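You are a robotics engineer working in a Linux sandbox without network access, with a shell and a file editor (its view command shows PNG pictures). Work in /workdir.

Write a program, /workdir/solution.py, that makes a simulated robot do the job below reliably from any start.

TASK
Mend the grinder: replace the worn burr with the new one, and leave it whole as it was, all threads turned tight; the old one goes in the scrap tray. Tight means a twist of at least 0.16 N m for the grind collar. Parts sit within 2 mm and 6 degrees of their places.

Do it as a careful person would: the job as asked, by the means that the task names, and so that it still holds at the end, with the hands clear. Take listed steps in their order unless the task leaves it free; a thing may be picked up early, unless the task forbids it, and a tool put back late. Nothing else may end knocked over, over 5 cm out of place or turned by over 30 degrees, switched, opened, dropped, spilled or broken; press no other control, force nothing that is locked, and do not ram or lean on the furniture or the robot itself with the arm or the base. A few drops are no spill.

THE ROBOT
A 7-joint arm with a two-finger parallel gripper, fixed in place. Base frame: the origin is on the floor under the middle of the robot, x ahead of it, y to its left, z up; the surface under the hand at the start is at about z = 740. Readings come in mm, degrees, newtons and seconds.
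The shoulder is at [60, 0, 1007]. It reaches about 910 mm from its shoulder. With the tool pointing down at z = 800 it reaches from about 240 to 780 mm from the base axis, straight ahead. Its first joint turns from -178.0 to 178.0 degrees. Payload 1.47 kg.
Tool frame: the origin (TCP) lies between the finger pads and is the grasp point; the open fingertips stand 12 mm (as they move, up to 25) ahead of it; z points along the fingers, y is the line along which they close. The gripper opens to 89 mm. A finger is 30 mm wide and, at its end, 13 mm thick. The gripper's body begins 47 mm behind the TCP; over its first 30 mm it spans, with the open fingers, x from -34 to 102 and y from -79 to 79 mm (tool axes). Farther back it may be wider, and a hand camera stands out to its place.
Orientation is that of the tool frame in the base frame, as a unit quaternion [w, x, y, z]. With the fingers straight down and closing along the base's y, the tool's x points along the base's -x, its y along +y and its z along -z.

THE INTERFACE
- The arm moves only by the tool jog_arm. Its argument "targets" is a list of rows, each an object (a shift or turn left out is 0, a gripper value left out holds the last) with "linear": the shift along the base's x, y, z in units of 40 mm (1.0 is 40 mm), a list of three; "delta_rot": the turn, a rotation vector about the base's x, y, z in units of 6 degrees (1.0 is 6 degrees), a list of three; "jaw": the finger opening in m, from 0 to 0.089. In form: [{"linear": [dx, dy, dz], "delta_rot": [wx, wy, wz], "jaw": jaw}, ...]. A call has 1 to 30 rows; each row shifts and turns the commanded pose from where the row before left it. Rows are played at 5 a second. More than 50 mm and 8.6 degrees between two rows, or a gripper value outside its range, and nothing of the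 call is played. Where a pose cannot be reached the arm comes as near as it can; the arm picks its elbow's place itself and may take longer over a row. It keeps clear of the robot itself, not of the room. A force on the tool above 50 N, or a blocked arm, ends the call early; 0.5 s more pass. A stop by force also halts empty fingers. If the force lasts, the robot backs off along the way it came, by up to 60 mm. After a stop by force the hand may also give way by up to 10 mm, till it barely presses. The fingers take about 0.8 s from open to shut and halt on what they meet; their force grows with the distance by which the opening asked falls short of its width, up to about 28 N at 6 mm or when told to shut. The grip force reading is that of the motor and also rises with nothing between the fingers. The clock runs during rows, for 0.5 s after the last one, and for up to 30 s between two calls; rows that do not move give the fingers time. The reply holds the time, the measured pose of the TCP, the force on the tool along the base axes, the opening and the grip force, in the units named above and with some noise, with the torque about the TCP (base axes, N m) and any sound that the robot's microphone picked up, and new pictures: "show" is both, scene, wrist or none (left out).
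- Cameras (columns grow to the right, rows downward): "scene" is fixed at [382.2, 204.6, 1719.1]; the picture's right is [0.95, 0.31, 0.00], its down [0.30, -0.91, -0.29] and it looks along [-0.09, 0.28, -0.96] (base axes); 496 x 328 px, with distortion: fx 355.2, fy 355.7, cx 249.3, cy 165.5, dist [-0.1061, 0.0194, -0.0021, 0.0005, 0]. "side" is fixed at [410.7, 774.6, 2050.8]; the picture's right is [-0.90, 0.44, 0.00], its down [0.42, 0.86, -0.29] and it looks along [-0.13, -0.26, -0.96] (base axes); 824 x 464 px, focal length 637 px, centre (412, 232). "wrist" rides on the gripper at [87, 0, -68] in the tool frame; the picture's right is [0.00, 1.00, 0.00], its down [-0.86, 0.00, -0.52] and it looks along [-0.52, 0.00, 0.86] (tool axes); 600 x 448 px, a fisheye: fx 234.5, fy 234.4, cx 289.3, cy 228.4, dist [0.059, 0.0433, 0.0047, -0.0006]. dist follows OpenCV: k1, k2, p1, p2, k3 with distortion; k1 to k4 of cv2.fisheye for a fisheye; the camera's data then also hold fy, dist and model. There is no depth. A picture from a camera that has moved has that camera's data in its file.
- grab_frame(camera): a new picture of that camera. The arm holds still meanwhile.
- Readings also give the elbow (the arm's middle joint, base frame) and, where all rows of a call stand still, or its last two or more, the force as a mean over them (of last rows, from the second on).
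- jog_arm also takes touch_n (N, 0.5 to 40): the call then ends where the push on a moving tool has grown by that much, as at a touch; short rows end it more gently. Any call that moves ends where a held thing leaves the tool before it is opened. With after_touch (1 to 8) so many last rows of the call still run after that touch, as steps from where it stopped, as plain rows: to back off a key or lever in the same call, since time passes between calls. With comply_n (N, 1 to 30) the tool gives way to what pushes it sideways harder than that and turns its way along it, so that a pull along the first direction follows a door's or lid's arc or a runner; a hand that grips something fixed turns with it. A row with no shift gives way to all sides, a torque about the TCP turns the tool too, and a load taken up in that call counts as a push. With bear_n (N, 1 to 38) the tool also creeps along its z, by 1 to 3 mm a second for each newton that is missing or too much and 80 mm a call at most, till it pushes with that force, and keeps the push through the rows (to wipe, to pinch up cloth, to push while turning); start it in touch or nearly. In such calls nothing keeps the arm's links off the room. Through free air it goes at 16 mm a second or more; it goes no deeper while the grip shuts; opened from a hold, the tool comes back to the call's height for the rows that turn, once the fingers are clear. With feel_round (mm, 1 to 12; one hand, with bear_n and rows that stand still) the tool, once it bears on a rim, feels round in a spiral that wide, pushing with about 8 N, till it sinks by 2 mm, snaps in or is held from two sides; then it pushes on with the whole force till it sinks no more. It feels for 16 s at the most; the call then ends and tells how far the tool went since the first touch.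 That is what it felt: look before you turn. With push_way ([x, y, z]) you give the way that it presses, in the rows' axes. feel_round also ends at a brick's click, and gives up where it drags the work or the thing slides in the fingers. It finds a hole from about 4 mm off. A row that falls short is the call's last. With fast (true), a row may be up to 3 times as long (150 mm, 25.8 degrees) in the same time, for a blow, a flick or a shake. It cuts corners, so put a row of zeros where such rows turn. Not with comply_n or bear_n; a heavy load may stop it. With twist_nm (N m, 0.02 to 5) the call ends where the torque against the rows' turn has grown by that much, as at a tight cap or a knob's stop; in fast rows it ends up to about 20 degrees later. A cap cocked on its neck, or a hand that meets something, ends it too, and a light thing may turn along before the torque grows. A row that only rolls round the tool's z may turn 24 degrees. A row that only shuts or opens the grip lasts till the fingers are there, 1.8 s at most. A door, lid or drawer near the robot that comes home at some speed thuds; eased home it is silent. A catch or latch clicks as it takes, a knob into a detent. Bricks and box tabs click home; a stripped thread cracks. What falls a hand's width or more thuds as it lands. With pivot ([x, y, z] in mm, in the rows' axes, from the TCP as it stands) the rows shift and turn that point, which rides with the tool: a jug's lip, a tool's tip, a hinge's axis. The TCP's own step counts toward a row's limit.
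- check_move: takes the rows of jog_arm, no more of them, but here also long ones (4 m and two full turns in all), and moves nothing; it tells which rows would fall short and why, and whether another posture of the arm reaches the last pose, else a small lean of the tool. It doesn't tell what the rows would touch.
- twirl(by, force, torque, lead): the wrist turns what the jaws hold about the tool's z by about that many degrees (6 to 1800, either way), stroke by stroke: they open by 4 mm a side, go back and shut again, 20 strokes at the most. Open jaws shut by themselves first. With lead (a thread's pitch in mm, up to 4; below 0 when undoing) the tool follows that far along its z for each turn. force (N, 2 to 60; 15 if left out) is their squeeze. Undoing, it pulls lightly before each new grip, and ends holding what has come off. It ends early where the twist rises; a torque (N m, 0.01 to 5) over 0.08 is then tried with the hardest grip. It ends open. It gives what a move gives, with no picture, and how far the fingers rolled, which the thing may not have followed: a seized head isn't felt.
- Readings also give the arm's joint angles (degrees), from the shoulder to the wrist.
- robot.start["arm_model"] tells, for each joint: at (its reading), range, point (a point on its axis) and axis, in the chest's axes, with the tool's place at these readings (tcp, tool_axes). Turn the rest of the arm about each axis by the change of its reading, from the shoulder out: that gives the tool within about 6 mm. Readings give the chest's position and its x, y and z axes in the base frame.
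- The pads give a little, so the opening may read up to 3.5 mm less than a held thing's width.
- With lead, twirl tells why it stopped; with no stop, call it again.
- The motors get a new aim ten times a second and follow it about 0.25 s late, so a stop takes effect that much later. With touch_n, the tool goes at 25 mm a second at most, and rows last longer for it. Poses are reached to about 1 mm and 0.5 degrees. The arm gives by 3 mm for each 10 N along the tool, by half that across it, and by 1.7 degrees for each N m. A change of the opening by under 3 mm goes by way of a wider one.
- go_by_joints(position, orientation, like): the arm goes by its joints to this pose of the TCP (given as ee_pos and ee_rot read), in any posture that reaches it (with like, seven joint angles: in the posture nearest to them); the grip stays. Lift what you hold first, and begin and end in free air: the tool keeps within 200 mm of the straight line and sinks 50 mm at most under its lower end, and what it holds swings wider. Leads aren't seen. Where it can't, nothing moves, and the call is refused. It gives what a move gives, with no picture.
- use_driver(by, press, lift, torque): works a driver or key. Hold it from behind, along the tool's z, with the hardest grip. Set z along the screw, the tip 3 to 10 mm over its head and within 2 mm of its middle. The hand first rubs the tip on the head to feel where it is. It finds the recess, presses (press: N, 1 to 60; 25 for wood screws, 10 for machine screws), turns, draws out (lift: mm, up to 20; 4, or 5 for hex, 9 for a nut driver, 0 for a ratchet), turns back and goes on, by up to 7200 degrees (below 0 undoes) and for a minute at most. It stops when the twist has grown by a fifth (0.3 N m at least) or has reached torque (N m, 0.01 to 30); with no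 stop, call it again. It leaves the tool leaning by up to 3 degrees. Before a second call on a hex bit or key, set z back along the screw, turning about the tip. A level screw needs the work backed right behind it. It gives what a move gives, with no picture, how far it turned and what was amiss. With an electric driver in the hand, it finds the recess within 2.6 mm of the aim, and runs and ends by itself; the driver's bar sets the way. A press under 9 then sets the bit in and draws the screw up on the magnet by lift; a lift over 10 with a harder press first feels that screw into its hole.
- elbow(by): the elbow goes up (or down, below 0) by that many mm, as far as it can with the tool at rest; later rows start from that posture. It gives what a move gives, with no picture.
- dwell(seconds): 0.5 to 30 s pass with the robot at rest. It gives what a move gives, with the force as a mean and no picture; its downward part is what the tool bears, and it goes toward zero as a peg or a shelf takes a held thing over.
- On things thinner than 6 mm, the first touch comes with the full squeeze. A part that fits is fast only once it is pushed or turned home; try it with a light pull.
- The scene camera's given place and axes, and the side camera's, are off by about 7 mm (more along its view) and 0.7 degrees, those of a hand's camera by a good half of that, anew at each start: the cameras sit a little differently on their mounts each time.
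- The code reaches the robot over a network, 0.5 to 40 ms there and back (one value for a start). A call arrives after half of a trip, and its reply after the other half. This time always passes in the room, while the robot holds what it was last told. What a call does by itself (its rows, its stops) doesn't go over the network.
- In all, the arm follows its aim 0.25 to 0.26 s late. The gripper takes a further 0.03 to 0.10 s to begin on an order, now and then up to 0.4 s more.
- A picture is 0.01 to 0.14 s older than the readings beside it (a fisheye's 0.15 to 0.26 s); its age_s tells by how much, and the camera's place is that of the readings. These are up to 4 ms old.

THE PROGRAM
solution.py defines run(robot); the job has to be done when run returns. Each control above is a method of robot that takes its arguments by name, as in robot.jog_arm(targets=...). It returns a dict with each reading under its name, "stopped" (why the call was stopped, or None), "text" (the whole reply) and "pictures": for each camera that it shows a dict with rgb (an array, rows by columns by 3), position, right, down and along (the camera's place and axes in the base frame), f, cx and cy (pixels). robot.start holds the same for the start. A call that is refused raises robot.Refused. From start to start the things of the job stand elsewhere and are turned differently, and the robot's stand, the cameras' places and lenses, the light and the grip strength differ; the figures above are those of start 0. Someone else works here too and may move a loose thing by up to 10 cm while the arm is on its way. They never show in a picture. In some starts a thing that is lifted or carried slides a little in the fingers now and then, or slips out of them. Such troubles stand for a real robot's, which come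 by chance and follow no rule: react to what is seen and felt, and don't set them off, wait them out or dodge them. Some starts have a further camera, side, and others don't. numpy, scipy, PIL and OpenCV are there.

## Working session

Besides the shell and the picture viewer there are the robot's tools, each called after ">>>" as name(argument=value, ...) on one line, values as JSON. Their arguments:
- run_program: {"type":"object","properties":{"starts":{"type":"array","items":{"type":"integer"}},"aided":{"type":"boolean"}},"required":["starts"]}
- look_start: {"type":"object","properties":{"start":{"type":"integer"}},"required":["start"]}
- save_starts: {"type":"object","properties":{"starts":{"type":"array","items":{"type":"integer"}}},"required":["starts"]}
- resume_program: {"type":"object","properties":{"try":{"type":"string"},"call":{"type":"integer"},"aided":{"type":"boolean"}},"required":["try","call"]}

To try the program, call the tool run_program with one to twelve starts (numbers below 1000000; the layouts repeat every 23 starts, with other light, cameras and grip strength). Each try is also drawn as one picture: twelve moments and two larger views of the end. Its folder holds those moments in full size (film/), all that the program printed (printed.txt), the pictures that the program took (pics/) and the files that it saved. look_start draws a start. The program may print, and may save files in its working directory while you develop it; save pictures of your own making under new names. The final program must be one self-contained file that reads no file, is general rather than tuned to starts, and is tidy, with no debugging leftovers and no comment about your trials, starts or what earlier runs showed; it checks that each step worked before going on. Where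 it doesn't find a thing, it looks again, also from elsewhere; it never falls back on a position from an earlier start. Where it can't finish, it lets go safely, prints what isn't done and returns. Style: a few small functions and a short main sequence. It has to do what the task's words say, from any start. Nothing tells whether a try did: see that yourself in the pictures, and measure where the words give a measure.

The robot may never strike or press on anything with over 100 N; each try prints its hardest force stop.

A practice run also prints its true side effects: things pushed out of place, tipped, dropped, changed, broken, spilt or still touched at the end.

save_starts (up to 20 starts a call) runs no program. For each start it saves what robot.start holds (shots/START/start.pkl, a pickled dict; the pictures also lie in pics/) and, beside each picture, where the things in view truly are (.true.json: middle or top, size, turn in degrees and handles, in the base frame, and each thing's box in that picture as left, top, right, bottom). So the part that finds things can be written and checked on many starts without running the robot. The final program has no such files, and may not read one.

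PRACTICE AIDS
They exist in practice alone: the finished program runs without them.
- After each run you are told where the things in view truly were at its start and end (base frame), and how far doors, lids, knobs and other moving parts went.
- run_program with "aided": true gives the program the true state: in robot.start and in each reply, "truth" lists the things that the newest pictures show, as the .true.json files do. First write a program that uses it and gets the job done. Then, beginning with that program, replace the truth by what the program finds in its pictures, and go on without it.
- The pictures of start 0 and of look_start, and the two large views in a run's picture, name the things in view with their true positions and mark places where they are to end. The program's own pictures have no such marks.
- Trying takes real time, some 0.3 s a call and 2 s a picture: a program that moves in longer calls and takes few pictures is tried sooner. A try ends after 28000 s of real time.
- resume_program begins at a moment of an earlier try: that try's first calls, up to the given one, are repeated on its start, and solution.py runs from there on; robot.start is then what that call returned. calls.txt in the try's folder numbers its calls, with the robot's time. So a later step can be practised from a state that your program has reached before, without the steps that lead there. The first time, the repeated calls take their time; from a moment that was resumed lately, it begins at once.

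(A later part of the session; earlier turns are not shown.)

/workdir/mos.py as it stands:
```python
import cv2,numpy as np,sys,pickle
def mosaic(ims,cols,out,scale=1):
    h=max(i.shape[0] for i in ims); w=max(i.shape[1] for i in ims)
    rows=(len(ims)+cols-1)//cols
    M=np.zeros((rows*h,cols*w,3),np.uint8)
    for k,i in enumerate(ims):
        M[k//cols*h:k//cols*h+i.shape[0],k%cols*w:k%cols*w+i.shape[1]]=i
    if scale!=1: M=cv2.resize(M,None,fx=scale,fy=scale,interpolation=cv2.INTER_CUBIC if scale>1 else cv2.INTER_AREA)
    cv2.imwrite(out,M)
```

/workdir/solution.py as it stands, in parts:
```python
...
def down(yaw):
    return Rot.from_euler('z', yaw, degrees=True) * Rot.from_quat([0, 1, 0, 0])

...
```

```bash
cd /workdir && for d in runs/015_*; do echo == $d; grep -E "REL" $d/printed.txt | awk '{print}' | sed 's/ at .*//' | cut -c8-90 | grep -vE "\[ ?-?0\.[0-9]? +-?0\.[0-9]? " ; done | head -150
```

```text
== runs/015_start1
gripped bean funnel [  0.    1.4 -16. ] yaw 97 tilt 0 w 55.4
lifted bean funnel [  0.3   0.8 -15.7] yaw 97 tilt 0 w 55.4
low bean funnel [ -0.8   1.5 -16.6] yaw 97 tilt 0 w 55.4
lifted grind collar [  0.2   0.5 -10.9] yaw 358 tilt 0 w 57.2
carried grind collar [  0.6  -0.4 -10.6] yaw 358 tilt 0 w 57.2
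lifted burr retainer [  0.1   0.4 -71.4] yaw 97 tilt 0 w 0.1
carried burr retainer [130.3 129.5 -67.3] yaw 79 tilt 0 w 0.1
== runs/015_start11
lifted bean funnel [  0.4   0.7 -16.4] yaw 97 tilt 0 w 55.8
low bean funnel [  0.    0.5 -15.7] yaw 97 tilt 0 w 55.8
lifted grind collar [  0.2   0.2 -12.3] yaw 358 tilt 0 w 57.4
carried grind collar [  0.1  -0.5 -12.6] yaw 358 tilt 0 w 57.4
carried burr retainer [130.5 130.1 -58.3] yaw 79 tilt 0 w 0.1
== runs/015_start12
carried bean funnel [  0.3   0.4 -16.4] yaw 102 tilt 0 w 56.2
low bean funnel [  0.4   0.1 -15.9] yaw 102 tilt 0 w 56.2
lifted grind collar [  0.6   0.2 -11.3] yaw 1 tilt 0 w 57.3
carried grind collar [   2.3  -11.9 -131.8] yaw 16 tilt 0 w 0.0
== runs/015_start16
carried bean funnel [  0.3  -0.3 -16.5] yaw 104 tilt 1 w 56.0
gripped grind collar [  0.1  -0.1 -12.1] yaw 244 tilt 0 w 57.0
carried grind collar [  0.   -0.7 -13.8] yaw 4 tilt 0 w 57.4
low grind collar [  0.2  -0.9 -13.1] yaw 4 tilt 0 w 57.4
gripped burr retainer [  0.1   0.3 -20.2] yaw 105 tilt 0 w 46.2
lifted burr retainer [  0.2   0.9 -20.1] yaw 105 tilt 0 w 46.2
carried worn burr [  0.3   0.  -27.1] yaw 104 tilt 1 w 37.9
low worn burr [  0.5   0.2 -27.1] yaw 104 tilt 0 w 37.9
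seated new burr [  0.5  -0.2 -27.7] yaw 178 tilt 6 w 37.0
gripped burr retainer [  0.1  -0.5 -19.3] yaw 105 tilt 0 w 46.1
lifted burr retainer [  0.5  -0.6 -19.7] yaw 104 tilt 0 w 46.1
carried burr retainer [  0.2  -1.  -19.6] yaw 105 tilt 0 w 46.1
seated burr retainer [ -0.3  -1.  -20.3] yaw 105 tilt 0 w 46.1
carried grind collar [  0.4   0.2 -14.2] yaw 359 tilt 0 w 56.8
seated grind collar [  0.8   0.5 -14.1] yaw 360 tilt 0 w 56.8
gripped bean funnel [  0.4   0.1 -15.5] yaw 103 tilt 0 w 56.1
carried bean funnel [  0.2   0.6 -16.2] yaw 104 tilt 0 w 56.1
seated bean funnel [  0.   -0.2 -16.2] yaw 104 tilt 0 w 56.1
== runs/015_start17
gripped bean funnel [  0.   -0.5 -16. ] yaw 98 tilt 0 w 55.9
carried bean funnel [  90.6   -5.3 -147.1] yaw 76 tilt 0 w 0.0
== runs/015_start2
gripped bean funnel [  0.3  -0.2 -16.5] yaw 110 tilt 0 w 55.5
carried bean funnel [  0.2   0.4 -16.4] yaw 110 tilt 0 w 55.5
low bean funnel [  0.3  -0.3 -16.4] yaw 110 tilt 0 w 55.5
gripped grind collar [  0.    0.2 -11.7] yaw 250 tilt 0 w 57.3
lifted grind collar [  0.4  -0.6 -12.6] yaw 11 tilt 0 w 57.8
carried grind collar [  0.4   0.2 -12.8] yaw 11 tilt 0 w 57.8
low grind collar [  0.2   0.1 -13.3] yaw 11 tilt 0 w 57.8
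carried burr retainer [ -0.5  -1.  -20.1] yaw 110 tilt 0 w 45.4
low burr retainer [  0.   -1.1 -20.2] yaw 110 tilt 0 w 45.4
gripped worn burr [  0.   -0.4 -27.4] yaw 111 tilt 0 w 37.8
carried worn burr [  0.1   0.2 -27. ] yaw 111 tilt 0 w 37.8
low worn burr [  0.1  -0.3 -27.3] yaw 111 tilt 0 w 37.2
gripped new burr [  0.2  -0.2 -27.3] yaw 147 tilt 0 w 38.1
carried new burr [  0.3  -0.4 -27. ] yaw 146 tilt 0 w 38.1
gripped burr retainer [  0.3   0.3 -19.5] yaw 111 tilt 0 w 45.1
lifted burr retainer [  0.4   0.5 -19.5] yaw 111 tilt 0 w 45.1
gripped grind collar [  0.7   0.  -10.2] yaw 11 tilt 0 w 57.9
carried grind collar [  0.1   0.3 -10.6] yaw 11 tilt 0 w 57.9
carried bean funnel [  0.    0.1 -15.6] yaw 110 tilt 0 w 55.1
seated bean funnel [  0.5   0.5 -16. ] yaw 110 tilt 0 w 55.1
== runs/015_start20
gripped bean funnel [  0.4   0.7 -17. ] yaw 102 tilt 0 w 56.2
lifted bean funnel [  0.4   0.3 -17.2] yaw 102 tilt 0 w 56.2
low bean funnel [  0.    0.7 -17.2] yaw 101 tilt 0 w 56.2
lifted grind collar [  0.1   0.5 -12.2] yaw 3 tilt 0 w 56.8
low burr retainer [  0.5   0.  -19.4] yaw 101 tilt 0 w 46.0
gripped worn burr [  0.3   0.3 -27.4] yaw 102 tilt 0 w 37.9
lifted worn burr [  0.3   0.3 -27.6] yaw 102 tilt 0 w 37.9
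carried new burr [  0.4   0.4 -27.3] yaw 3 tilt 0 w 37.6
seated new burr [  0.3   0.  -26.9] yaw 3 tilt 0 w 37.6
gripped burr retainer [  0.2   0.3 -19.1] yaw 101 tilt 0 w 46.0
carried burr retainer [  0.7   0.8 -19.4] yaw 102 tilt 0 w 46.0
seated burr retainer [  0.1   0.4 -19.1] yaw 102 tilt 0 w 46.0
gripped grind collar [  0.2  -0.3 -10.2] yaw 3 tilt 0 w 57.0
lifted grind collar [  0.1  -0.9 -10.3] yaw 3 tilt 0 w 57.0
carried grind collar [  0.9   0.4 -10. ] yaw 2 tilt 1 w 57.0
seated grind collar [  0.2   0.1 -10.8] yaw 3 tilt 0 w 57.0
carried bean funnel [  0.5   0.  -15.7] yaw 102 tilt 1 w 56.1
== runs/015_start22
gripped bean funnel [  0.1  -0.1 -16. ] yaw 107 tilt 0 w 55.7
lifted bean funnel [  0.3  -0.1 -16.5] yaw 107 tilt 0 w 55.7
carried bean funnel [  0.1  -0.1 -16.2] yaw 106 tilt 0 w 55.7
carried grind collar [  0.4   0.  -13.1] yaw 7 tilt 0 w 57.9
low grind collar [  0.    0.  -13.4] yaw 7 tilt 0 w 57.9
gripped burr retainer [  0.2  -0.1 -20.7] yaw 107 tilt 0 w 45.6
lifted burr retainer [  0.2  -0.4 -20.8] yaw 107 tilt 0 w 45.6
gripped worn burr [  0.   -0.3 -26.5] yaw 107 tilt 0 w 37.7
lifted worn burr [  0.7   0.7 -71.5] yaw 109 tilt 0 w 0.0
carried worn burr [-171.9    6.2  -71. ] yaw 124 tilt 0 w 0.0
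== runs/015_start3
gripped bean funnel [  0.    0.  -16.5] yaw 97 tilt 0 w 56.3
lifted bean funnel [  0.2  -0.2 -16.3] yaw 97 tilt 0 w 56.3
gripped burr retainer [  0.3  -0.2 -33.9] yaw 97 tilt 0 w 0.0
lifted burr retainer [  0.1   0.9 -58.7] yaw 97 tilt 0 w 0.0
carried burr retainer [132.8 128.6 -56.9] yaw 79 tilt 0 w 0.0
== runs/015_start5
carried bean funnel [  0.4  -0.2 -16.6] yaw 110 tilt 0 w 55.2
low bean funnel [  0.5  -0.4 -15.9] yaw 110 tilt 0 w 55.2
gripped grind collar [  0.1  -0.5 -11. ] yaw 250 tilt 0 w 57.2
lifted grind collar [  0.    0.2 -12.2] yaw 9 tilt 0 w 58.1
low grind collar [  0.1   0.  -12.2] yaw 9 tilt 0 w 58.1
gripped burr retainer [  0.4  -0.4 -19.2] yaw 111 tilt 0 w 45.1
low burr retainer [  0.3   0.1 -20.2] yaw 111 tilt 0 w 45.1
gripped worn burr [  0.1  -0.1 -26.5] yaw 112 tilt 0 w 37.2
lifted worn burr [  0.2  -0.5 -26.9] yaw 112 tilt 0 w 37.2
carried worn burr [  0.1   0.  -26.5] yaw 111 tilt 0 w 37.2
gripped new burr [  0.4   0.  -27.7] yaw 34 tilt 0 w 38.0
lifted new burr [  0.5   0.1 -27.7] yaw 34 tilt 0 w 38.0
carried new burr [  0.7   0.3 -28.3] yaw 34 tilt 0 w 38.0
seated new burr [  0.6   0.2 -27.5] yaw 34 tilt 0 w 38.0
gripped burr retainer [ -0.4   1.5 -19.6] yaw 111 tilt 0 w 45.2
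lifted burr retainer [  0.2   0.8 -20.5] yaw 112 tilt 0 w 45.2
carried burr retainer [  0.7   1.  -19.9] yaw 111 tilt 0 w 45.2
seated burr retainer [  0.2   0.4 -20.5] yaw 111 tilt 0 w 45.2
gripped grind collar [  0.4  -0.5 -10.8] yaw 9 tilt 0 w 58.1
lifted grind collar [  0.5  -0.7 -11.6] yaw 9 tilt 0 w 58.1
carried grind collar [  0.9   0.6 -11.5] yaw 9 tilt 0 w 58.1
seated grind collar [  0.2   0.2 -11.4] yaw 8 tilt 0 w 58.1
lifted bean funnel [ -0.4   1.1 -15.3] yaw 111 tilt 0 w 54.9
== runs/015_start7
lifted bean funnel [  0.1  -0.3 -16.4] yaw 116 tilt 0 w 55.7
carried bean funnel [  0.2  -0.8 -16.2] yaw 116 tilt 0 w 55.7
low bean funnel [  0.3  -1.  -16.2] yaw 116 tilt 0 w 55.7
lifted burr retainer [  0.1  -0.3 -19.8] yaw 116 tilt 0 w 45.8
carried burr retainer [  0.1   0.3 -19.6] yaw 115 tilt 0 w 45.8
low burr retainer [  0.2  -0.7 -19.6] yaw 115 tilt 0 w 45.8
gripped worn burr [  0.1  -0.9 -27.2] yaw 116 tilt 0 w 37.6
lifted worn burr [  0.2  -0.8 -27.2] yaw 116 tilt 0 w 37.6
lifted new burr [  0.    0.2 -26.8] yaw 151 tilt 0 w 37.8
carried new burr [  0.1   0.5 -26.3] yaw 150 tilt 0 w 37.8
seated new burr [  0.1  -0.5 -26.8] yaw 150 tilt 0 w 37.8
lifted burr retainer [  0.2   0.  -19. ] yaw 115 tilt 0 w 45.2
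seated burr retainer [  0.1  -0.3 -19.7] yaw 114 tilt 0 w 45.2
carried grind collar [  0.3   0.  -10.6] yaw 18 tilt 0 w 57.6
carried bean funnel [  0.4   0.4 -15.3] yaw 116 tilt 0 w 55.5
seated bean funnel [  0.6   0.2 -15.2] yaw 116 tilt 0 w 55.5
== runs/015_start8
gripped bean funnel [  0.2   0.4 -16.4] yaw 111 tilt 0 w 55.2
lifted bean funnel [  0.4  -0.4 -16.4] yaw 111 tilt 0 w 55.2
carried bean funnel [  0.2   0.4 -15.7] yaw 111 tilt 1 w 55.2
low bean funnel [  0.   -0.2 -16.6] yaw 110 tilt 0 w 55.2
gripped grind collar [  0.1  -0.1 -11.4] yaw 250 tilt 0 w 57.1
carried grind collar [  0.2  -0.5 -11.7] yaw 9 tilt 0 w 57.9
low grind collar [  0.1  -0.4 -12.6] yaw 8 tilt 0 w 57.9
carried burr retainer [  0.1   0.2 -19.5] yaw 111 tilt 0 w 45.5
low burr retainer [  0.2   0.  -20.1] yaw 111 tilt 0 w 45.5
carried worn burr [  1.2   0.6 -26.6] yaw 110 tilt 0 w 37.4
lifted burr retainer [  0.3  -0.3 -19.1] yaw 111 tilt 0 w 45.3
```

```bash
cd /workdir && python3 -c "
from mos import *
ims=[cv2.imread(f'shots/{n}/pics/000_scene.png') for n in range(12)]
mosaic(ims,3,'v/a.png')
"; ls runs/015_start2/pics | head -80; cat shots/1/pics/000_scene.true.json | head -c 2500
```

```text
000_scene.json
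000_scene.png
000_side.json
000_side.png
000_wrist.json
000_wrist.png
005_wrist.json
005_wrist.png
013_wrist.json
013_wrist.png
016_wrist.json
016_wrist.png
018_wrist.json
018_wrist.png
021_wrist.json
021_wrist.png
028_wrist.json
028_wrist.png
033_wrist.json
033_wrist.png
062_wrist.json
062_wrist.png
065_wrist.json
065_wrist.png
067_wrist.json
067_wrist.png
074_wrist.json
074_wrist.png
082_wrist.json
082_wrist.png
086_wrist.json
086_wrist.png
088_wrist.json
088_wrist.png
090_wrist.json
090_wrist.png
097_wrist.json
097_wrist.png
102_wrist.json
102_wrist.png
105_wrist.json
105_wrist.png
108_wrist.json
108_wrist.png
110_wrist.json
110_wrist.png
117_wrist.json
117_wrist.png
125_wrist.json
125_wrist.png
128_wrist.json
128_wrist.png
130_wrist.json
130_wrist.png
135_wrist.json
135_wrist.png
140_wrist.json
140_wrist.png
145_wrist.json
145_wrist.png
148_wrist.json
148_wrist.png
150_wrist.json
150_wrist.png
155_wrist.json
155_wrist.png
161_wrist.json
161_wrist.png
166_wrist.json
166_wrist.png
169_wrist.json
169_wrist.png
172_wrist.json
172_wrist.png
176_wrist.json
176_wrist.png
218_wrist.json
218_wrist.png
226_wrist.json
226_wrist.png
{"time_s": 0.0, "things": [{"name": "new burr", "centre": [303.0, 312.0, 752.0], "size": [46.0, 37.0, 24.0], "yaw": 171.0, "tilt": 0, "foot_top_z": [740.0, 764.0], "box": [331, 193, 346, 209]}, {"name": "bean funnel", "centre": [120.0, 480.0, 873.0], "size": [55.0, 55.0, 52.0], "yaw": 0.0, "tilt": 0, "foot_top_z": [847.0, 899.0], "box": [237, 187, 261, 214]}, {"name": "grind collar", "centre": [120.0, 480.0, 837.0], "size": [57.0, 57.0, 39.0], "yaw": 0.0, "tilt": 0, "foot_top_z": [818.0, 857.0], "box": [237, 204, 261, 221]}, {"name": "worn burr", "centre": [120.0, 480.0, 828.0], "size": [46.0, 37.0, 24.0], "yaw": 0.0, "tilt": 0, "foot_top_z": [816.0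, 840.0], "box": [244, 202, 255, 208]}, {"name": "scrap tray", "top": [295.0, 556.0, 744.0], "size": [114.0, 94.0], "yaw": -104.0}, {"name": "scrap tray", "centre": [295.0, 556.0, 754.0], "size": [120.0, 100.0, 28.0], "yaw": -104.0, "tilt": 0, "foot_top_z": [740.0, 768.0], "box": [238, 132, 289, 182]}]}
```

View /workdir/v/a.png

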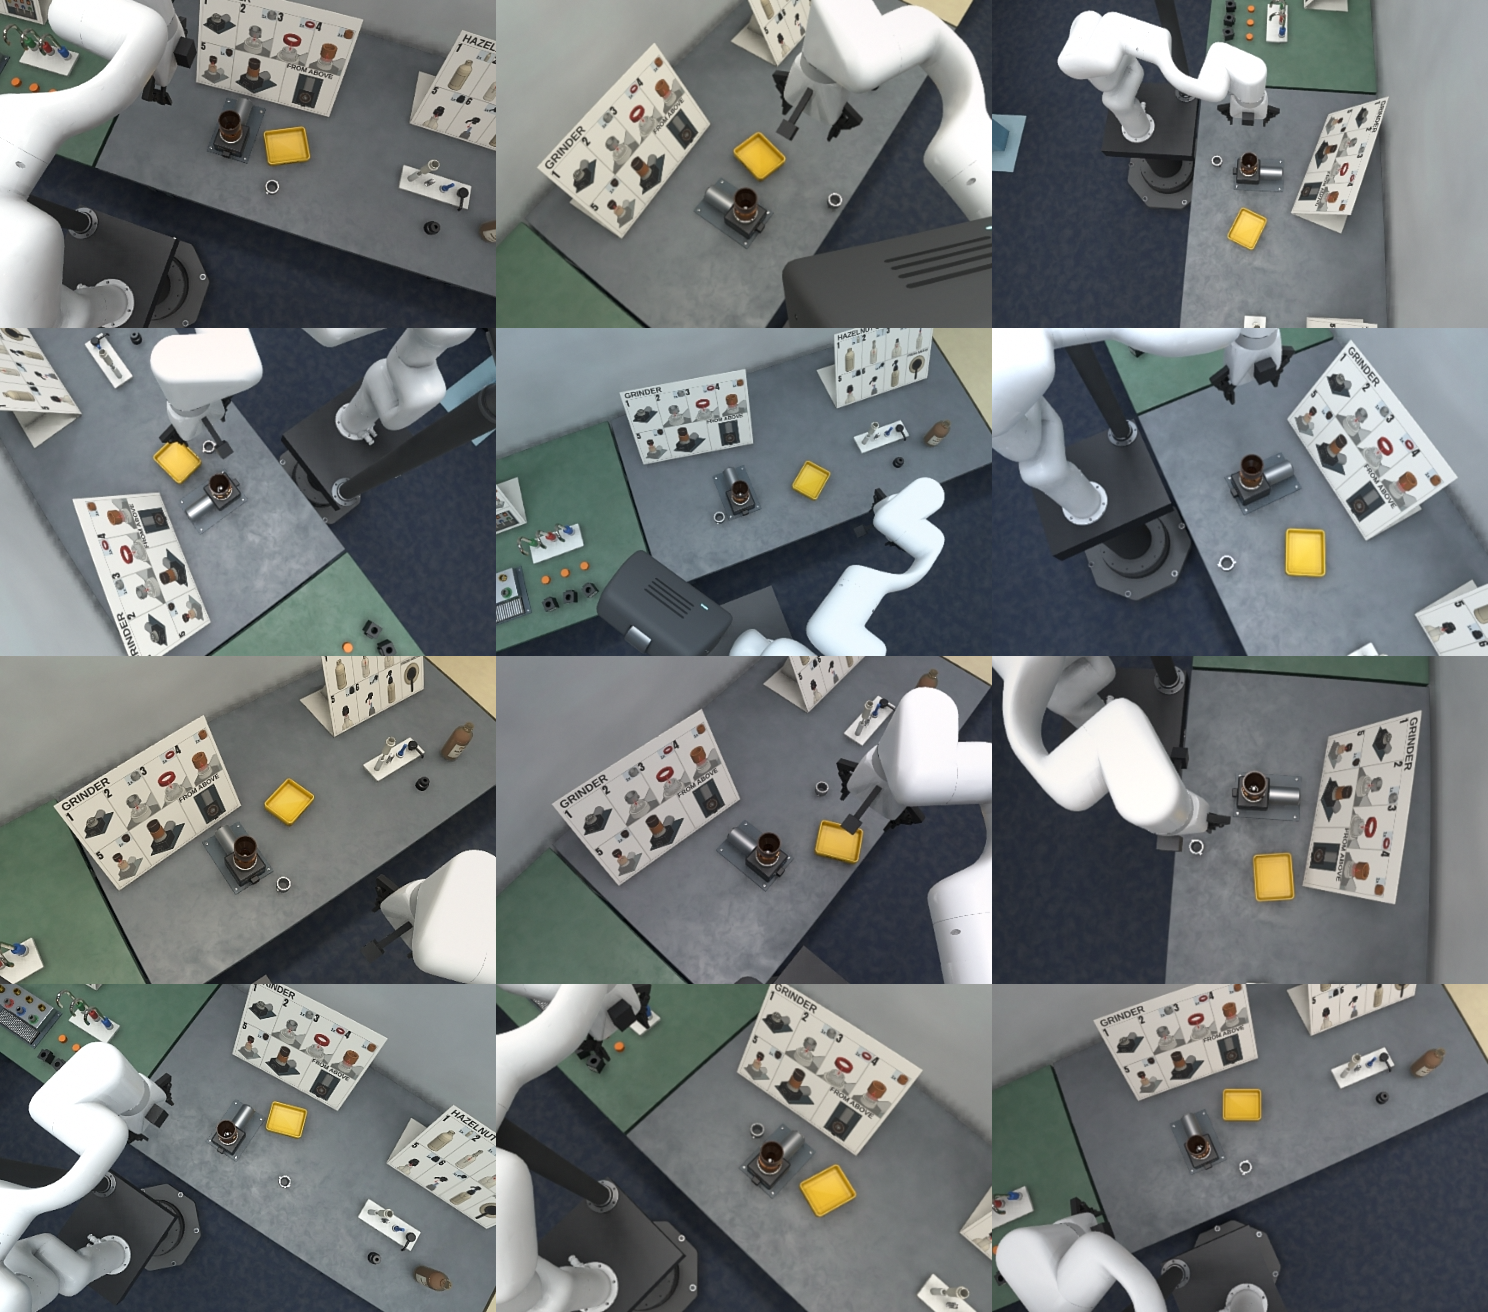

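```bash
cd /workdir && python3 -c "
from mos import *
import glob
fs=sorted(glob.glob('runs/015_start2/pics/*_wrist.png'))
sel=[1,2,3,4,5,7,8,9,10,11,12,13,16,17,18,21]
ims=[cv2.putText(cv2.imread(fs[k]),fs[k][-13:-10],(10,30),0,1,(0,255,255),2) for k in sel]
mosaic(ims,4,'v/a.png',0.8)
sel=[22,23,24,25,26,27,28,29,30,31,32,33,34,35,36,37]
ims=[cv2.putText(cv2.imread(fs[k]),fs[k][-13:-10],(10,30),0,1,(0,255,255),2) for k in sel]
mosaic(ims,4,'v/b.png',0.8)
"
```

```text
(no output)
```

View /workdir/v/a.png

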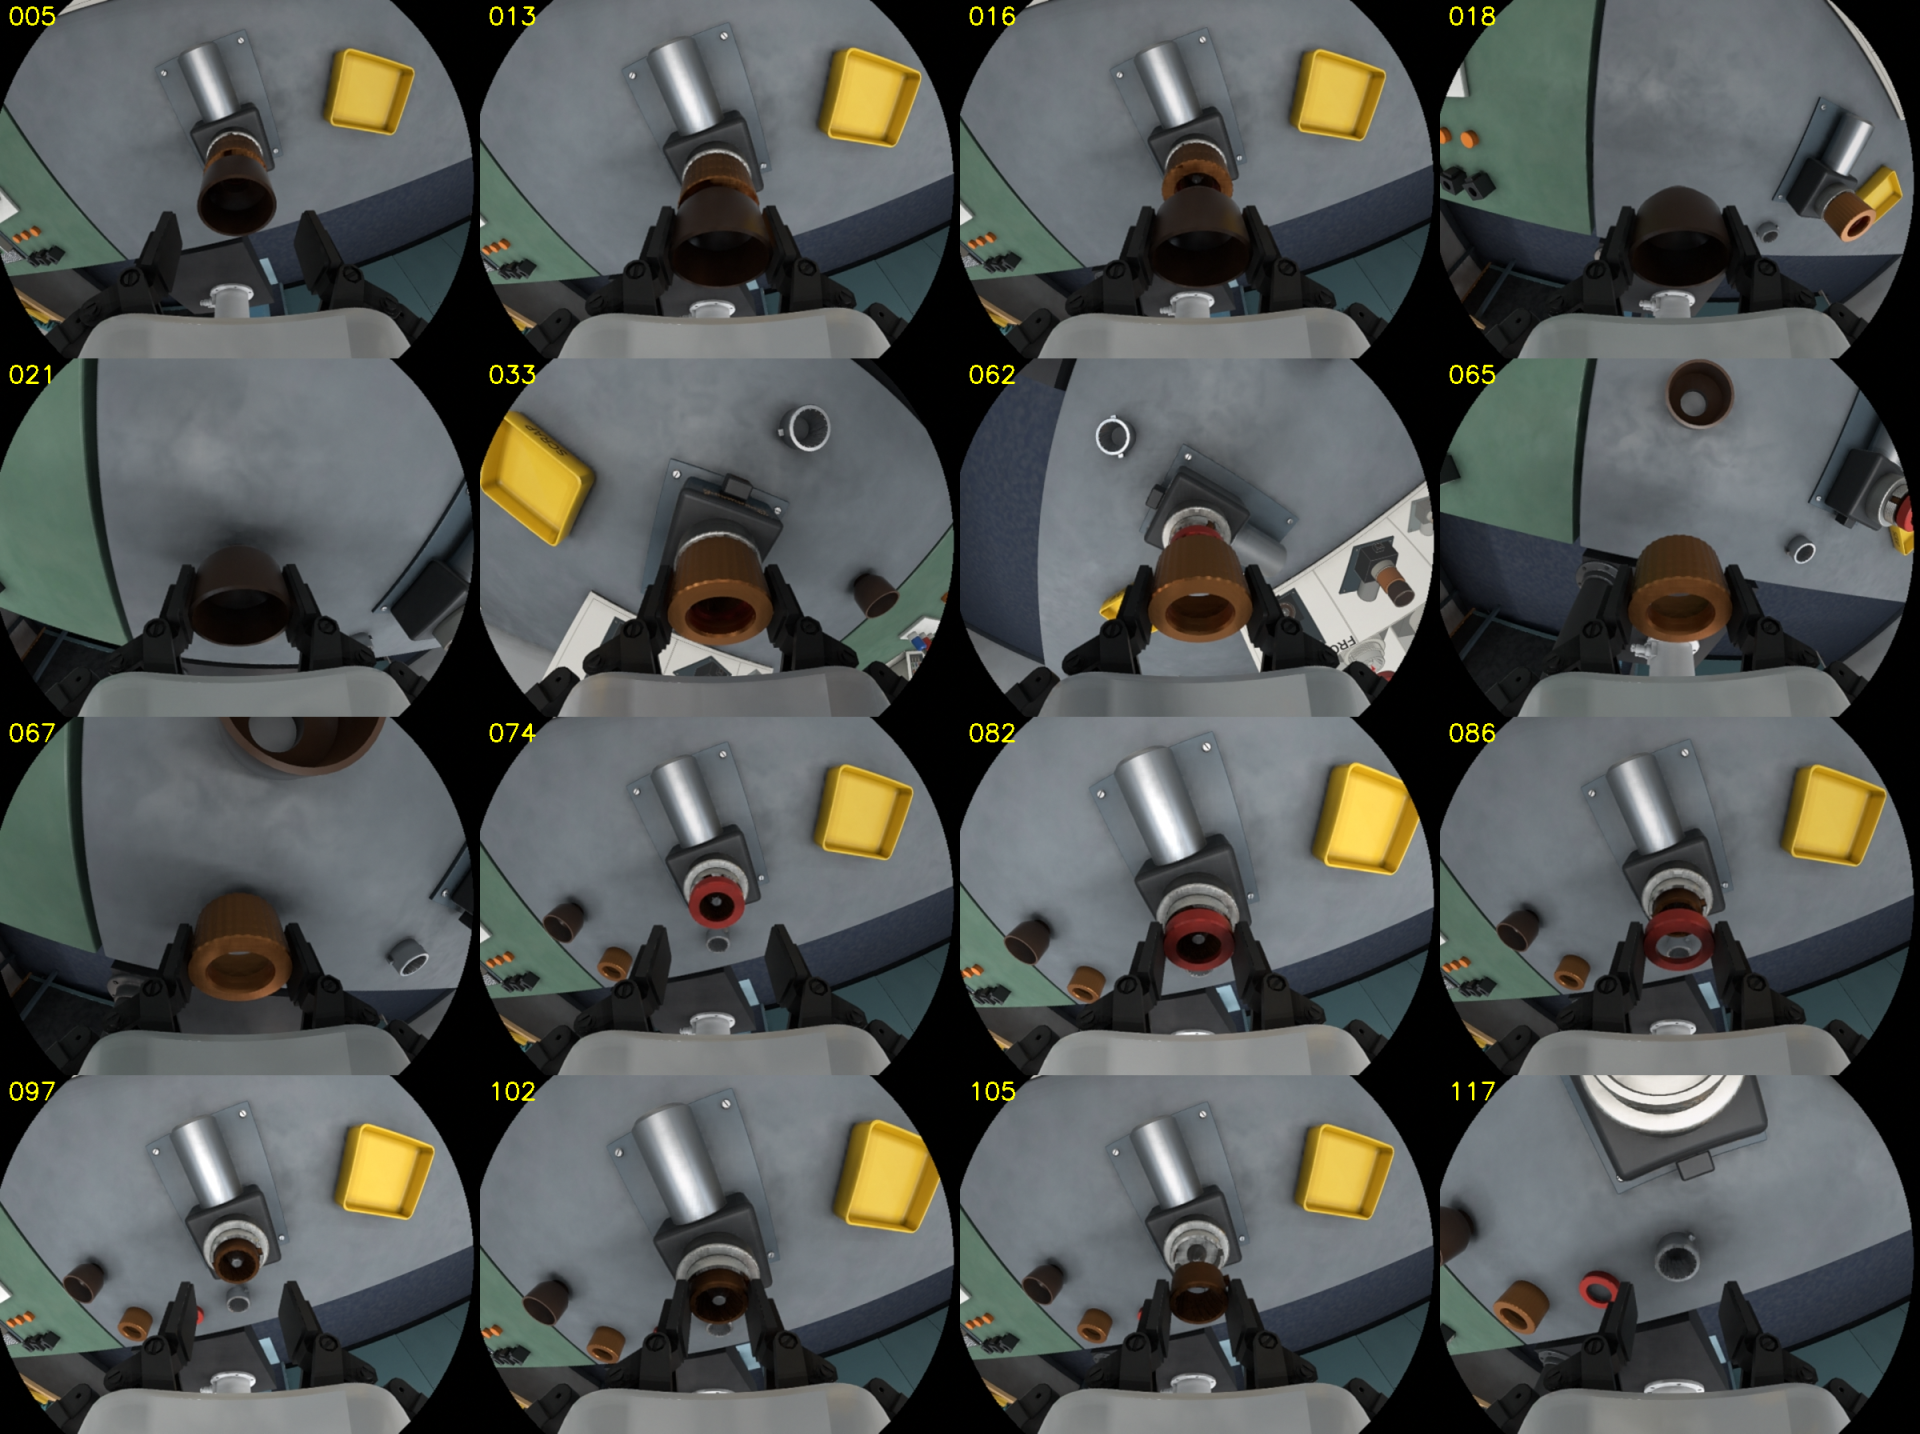

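View /workdir/v/b.png

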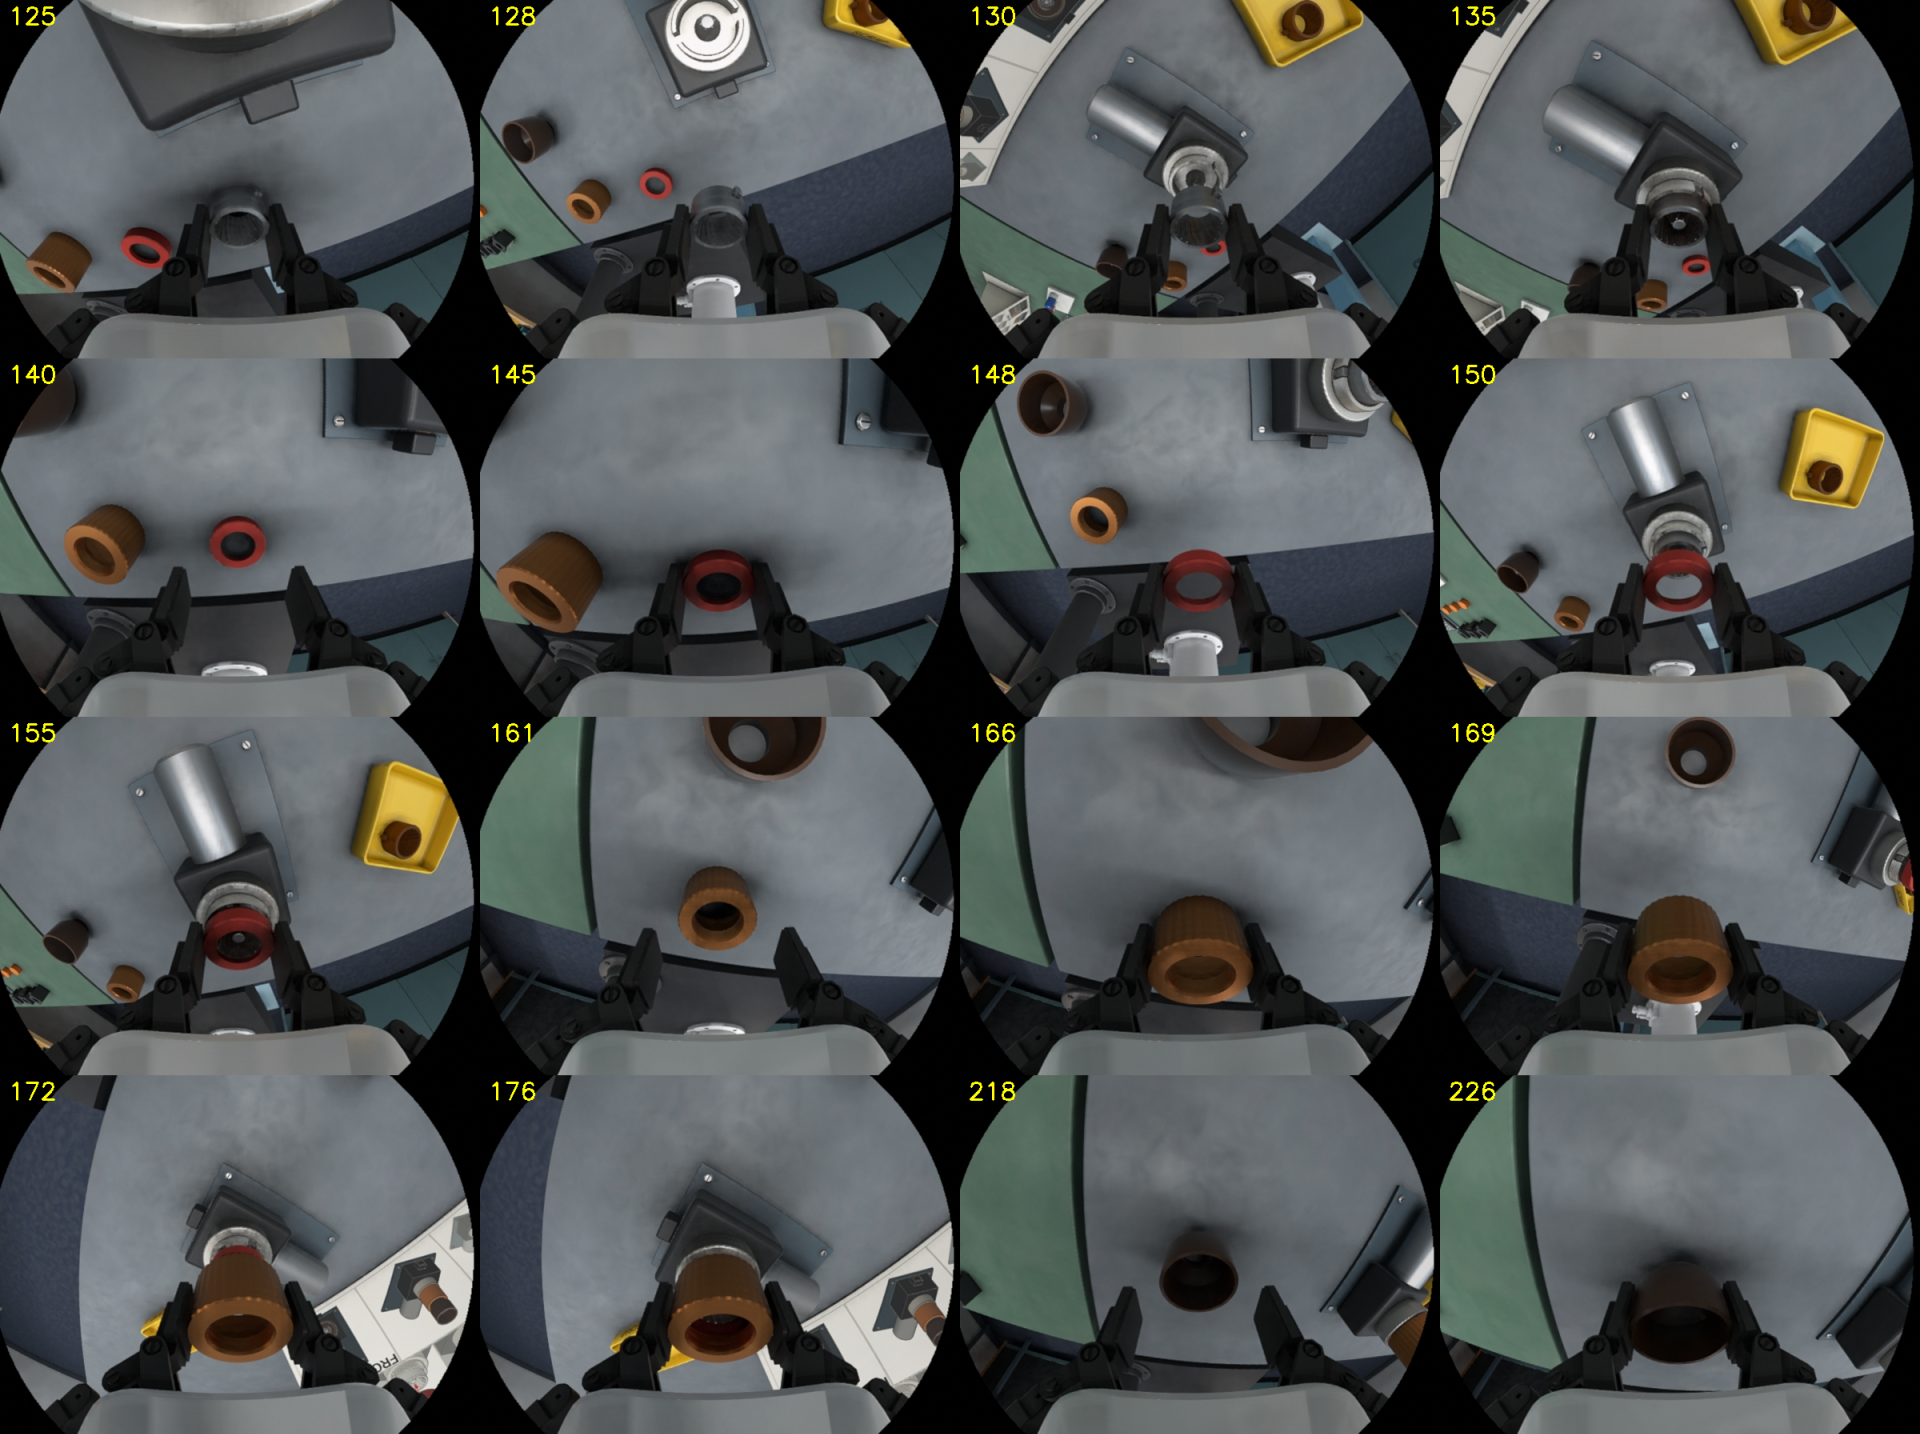

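```bash
mkdir -p /workdir/src && cd /workdir && cat > src/motion.py <<'EOF'
import cv2
import numpy as np
from scipy import ndimage, optimize
from scipy.spatial.transform import Rotation

UP = np.array([0, 0, 1.0])
SHOULDER = np.array([60.0, 0])
POINTING_DOWN = Rotation.from_quat([0, 1, 0, 0])
STILL = {"linear": [0, 0, 0]}


class Trouble(Exception):
    """A step did not work out."""


class Slipped(Trouble):
    """The part is no longer between the fingers."""


def attitude(pose):
    """Tool orientation of a pose (x, y, z, yaw, pitch, roll); zero angles point the fingers down."""
    return Rotation.from_euler("ZYX", pose[3:], degrees=True) * POINTING_DOWN


def easy_yaw(place):
    """The yaw that leaves the last joint in the middle of its range at this place."""
    x, y = place[:2] - SHOULDER
    return np.degrees(np.arctan2(y, x)) - 180


def rows_between(start, goal, step=40, turn=8):
    change = goal - start
    count = int(np.ceil(max(1, np.linalg.norm(change[:3]) / step, np.linalg.norm(change[3:]) / turn)))
    turns = [attitude(start + change * k / count) for k in range(count + 1)]
    return [{"linear": (change[:3] / count / 40).tolist(), "delta_rot": ((b * a.inv()).as_rotvec(degrees=True) / 6).tolist()}
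            for a, b in zip(turns, turns[1:])]


class Hand:
    """Moves the tool to absolute poses, keeping track of the pose that the arm was last told."""

    def __init__(self, robot):
        self.robot, self.reply = robot, robot.start
        self.aim, self.doubt = self.pose, 1.0
        self.holding = False

    @property
    def pose(self):
        w, x, y, z = self.reply["ee_rot"]
        place = np.array(self.reply["ee_pos"])
        angles = (Rotation.from_quat([x, y, z, w]) * POINTING_DOWN.inv()).as_euler("ZYX", degrees=True)
        angles[0] += 360 * round((easy_yaw(place) - self.reply["joint angles"][6] - angles[0]) / 360)
        return np.r_[place, angles]

    def play(self, rows, **options):
        for first in range(0, len(rows), 30):
            self.reply = self.robot.jog_arm(targets=rows[first:first + 30], **options)
            if self.reply["stopped"] or "out of reach" in self.reply["text"]:
                return False
        return True

    def move(self, xy=None, z=None, yaw=None, pitch=None, jaw=None, step=40, turn=8, rest=0, loaded=False, **options):
        """Goes straight to the pose; what is left out stays. Tells whether it got there without a stop."""
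        start, goal = self.aim, self.aim.copy()
        for index, value in ((slice(2), xy), (2, z), (3, yaw), (slice(4, 6), None if pitch is None else (pitch, 0))):
            if value is not None:
                goal[index] = value
        rows = rows_between(start, goal, step, turn)
        if jaw is not None:
            rows[0]["jaw"] = jaw / 1000
        arrived = self.play(rows + [STILL] * rest, **options)
        if not arrived or "bear_n" in options or "comply_n" in options:
            self.aim, self.doubt = self.pose, 0.5
        elif loaded:
            self.aim = goal
        else:
            scatter = (0.35 + min(np.linalg.norm(goal - start), 40) / 40) ** 2
            weight = self.doubt / (self.doubt + scatter)
            self.aim, self.doubt = goal + weight * (self.pose - goal), self.doubt * (1 - weight) + 0.01
        if self.holding and self.reply["width"] < 25:
            self.holding = False
            raise Slipped("it slipped out of the fingers")
        return arrived

    def centre_on(self, xy, **pose):
        for _ in range(6):
            self.move(xy, **pose)
            if np.linalg.norm(self.pose[:2] - xy) < 0.45:
                break

    def jaw(self, opening):
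        self.holding = False
        self.play([{"jaw": opening / 1000}, STILL, STILL])
        return self.reply["width"]
EOF
cat > src/dbg.py <<'EOF'


# ---------------------------------------------------------------- practice wrapper
import json as _json, time as _time, traceback as _tb
_LOG = None
TRUTH = {}
def log(*a):
    print(*a, file=_LOG); _LOG.flush()
class Spy:
    def __init__(s, robot):
        s._r, s.start, s.Refused, s.n = robot, robot.start, robot.Refused, 0
        s._truth(robot.start)
    def _truth(s, r):
        if r.get('pictures') and r.get('truth'):
            for t in r['truth']:
                if 'centre' in t: TRUTH[t['name']] = dict(t, call=s.n)
            with open('truth.jsonl', 'a') as f:
                f.write(_json.dumps(dict(call=s.n, pos=r.get('ee_pos'), rot=r.get('ee_rot'), width=r.get('width'), truth=r['truth'])) + '\n')
    def __getattr__(s, name):
        fn = getattr(s._r, name)
        def call(**kw):
            s.n += 1
            r = fn(**kw); s._truth(r)
            opts = {k: v for k, v in kw.items() if k != 'targets'}
            head = f"#{s.n} {name} n={len(kw.get('targets', []))} {opts if opts else ''}"
            if name == 'jog_arm':
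                w, x, y, z = r['ee_rot']
                a = (Rotation.from_quat([x, y, z, w]) * POINTING_DOWN.inv()).as_euler('ZYX', degrees=True)
                head += f" t={r['clock']:.1f} p={r['ee_pos']} a={a.round(1).tolist()} j7={r['joint angles'][6]} F={r.get('mean force', r['ft_force'])} T={r['torque']} w={r['width']} {(r['stopped'] or '')[:60]}"
            log(head)
            known = ('clock', 'ee_pos', 'ee_rot', 'ft_force', 'torque', 'width', 'grip_force', 'joint angles', 'elbow', 'chest', 'joints allow', 'mean force', 'stopped')
            for l in r.get('text', '').split('\n'):
                if l and not l.startswith(known): log('      |', l[:300])
            return r
        return call
_run = run
def run(robot):
    global _LOG
    _LOG = open('log.txt', 'w'); t0 = _time.process_time()
    try:
        if 'instrument' in globals(): instrument()
        _run(Spy(robot))
    except Exception:
        log(_tb.format_exc()); print('CRASH', _tb.format_exc()[-400:])
    log('cpu', round(_time.process_time() - t0, 1))
EOF
cat > src/x1.py <<'EOF'

PARTS = {'bean funnel': (847, 42, 76, 52), 'grind collar': (818, 30, 76, 39), 'burr retainer': (833, 25, 64, 11), 'worn burr': (816, 39, 56, 24), 'new burr': (816, 39, 56, 24)}
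def at(name): return np.array(TRUTH[name]['centre'][:2])
def cam_off(yaw): return -87 * np.array([np.cos(np.radians(yaw)), np.sin(np.radians(yaw))])
def shot(h, tag, *a, **k):
    ok = h.move(*a, rest=2, **k); h.robot.grab_frame(camera='wrist'); log('SHOT', h.robot.n, tag, ok)
def over(h, tag, p, z, yaw=None):
    yaw = easy_yaw(p) if yaw is None else yaw
    shot(h, tag, p - cam_off(yaw), z, yaw, 0)
def take(h, name, p, foot, yaw):
    h.move(p, max(h.aim[2], 900), yaw, 0, jaw=PARTS[name][2])
    shot(h, 'hover ' + name, p, foot + PARTS[name][1] + 45)
    h.move(p, foot + PARTS[name][1] + 3); h.centre_on(p, z=foot + PARTS[name][1])
    shot(h, 'around ' + name)
    h.jaw(0); h.holding = True
def park(h, name, p, floor=740):
    h.move(z=h.aim[2] + 30, step=5, loaded=True)
    shot(h, 'held ' + name, z=865 + PARTS[name][1])
    h.move(p, yaw=easy_yaw(p)); h.move(z=floor + PARTS[name][1] + 10)
    h.move(z=floor + PARTS[name][1] - 6, step=3, touch_n=3)
    h.jaw(PARTS[name][2]); h.move(z=900)
    over(h, 'over ' + name, p, 900)
def run(robot):
    h = Hand(robot)
    for cam in ('scene', 'wrist'): robot.grab_frame(camera=cam)
    G = at('bean funnel'); n = easy_yaw(G); G1 = G + (5, -4)
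    r = robot.check_move(targets=rows_between(h.aim, np.array([900, 500, 800, n, 0, 0.]), 4000, 180)); log(r.keys())
    r = robot.check_move(targets=rows_between(h.aim, np.array([-120, 370, 770, -60, 0, 0.]), 4000, 180))
    r = robot.check_move(targets=rows_between(h.aim, np.array([*G, 1040, n, 0, 0.]), 4000, 180)); log({k: v for k, v in r.items() if k != 'text'})
    h.move(G1, max(h.aim[2], 1050), n, 0)
    for d in (0, -110, 110): shot(h, 'high', G1, 1050, n + d, turn=20)
    for d in (110, 0, -110): shot(h, 'low', G1, 935, n + d, turn=20)
    for d in (-60, 60): over(h, 'lowover', G1, 950, n + d)
    h.move(z=960)
    B = at('new burr'); T = at('scrap tray')
    over(h, 'tray', T, 960); over(h, 'burr960', B, 960); over(h, 'burr900', B, 900)
    h.move(z=950)
    spots = {'bean funnel': G + (-230, 30), 'grind collar': G + (-140, -70), 'burr retainer': G + (130, -130)}
    try:
        h.move(G, 950)
        take(h, 'bean funnel', G, 847, n)
        def spot(name):
            best = None
            for a in range(0, 360, 15):
                for rr in (140, 170, 200, 230):
                    p = G + rr * np.array([np.cos(np.radians(a)), np.sin(np.radians(a))])
                    if not (-140 < p[1] - G[1] < 20) or p[1] < 400 and p[0] < 20 or np.linalg.norm(p - SHOULDER) > 660: continue
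                    if np.linalg.norm(p - T) < 150 or any(np.linalg.norm(p - q) < 95 for q in used): continue
                    if best is None or rr < best[0]: best = (rr, p)
            used.append(best[1]); return best[1]
        used = [B]
        park(h, 'bean funnel', spot('f'))
        take(h, 'grind collar', G, 818, n - 140)
        for k in range(4):
            if k:
                h.jaw(68); h.move(yaw=n - 140, turn=22); h.centre_on(G); h.jaw(0); h.holding = True
            h.move(z=h.aim[2] + 1.5 * 280 / 360, yaw=n + 140, turn=14, loaded=True, twist_nm=0.8)
        park(h, 'grind collar', spot('c'))
        take(h, 'burr retainer', G, 833, n); park(h, 'burr retainer', spot('r'))
        over(h, 'over worn', G, 900)
        take(h, 'worn burr', G, 816, n)
        v = T - SHOULDER; T2 = T - v / np.linalg.norm(v) * max(0, np.linalg.norm(v) - 700)
        park(h, 'worn burr', T2, 744)
        over(h, 'holder', G, 880); over(h, 'holder', G, 900, n + 70)
        h.move(z=1000); shot(h, 'survey', G, 1000, n)
        h.move(z=900)
        yaw = easy_yaw(B); away = np.degrees(np.arctan2(*(G - B)[::-1]))
        yaw = away + 360 * round((yaw - away) / 360); yaw = np.clip(yaw, easy_yaw(B) - 120, easy_yaw(B) + 120)
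        if np.linalg.norm(B - G) > 170 or B[1] > G[1] + 20: yaw = easy_yaw(B) if B[1] < G[1] + 20 else easy_yaw(B) + 150
        over(h, 'burr850', at('new burr'), 850, yaw); h.move(z=900)
        take(h, 'new burr', at('new burr'), 740, yaw)
        h.move(z=h.aim[2] + 30, step=5, loaded=True)
        shot(h, 'held new burr', z=900); shot(h, 'held new burr', G, 890, n)
    except Slipped:
        log('SLIP'); print('slip')
        h.jaw(89); shot(h, 'slip', z=980); robot.grab_frame(camera='scene')
EOF
cat > mk.sh <<'EOF'
#!/bin/bash
cd /workdir; cat "${@/#/src/}" > solution.py; python3 -m py_compile solution.py
EOF
./mk.sh motion.py x1.py dbg.py
```

```text
(no output)
```

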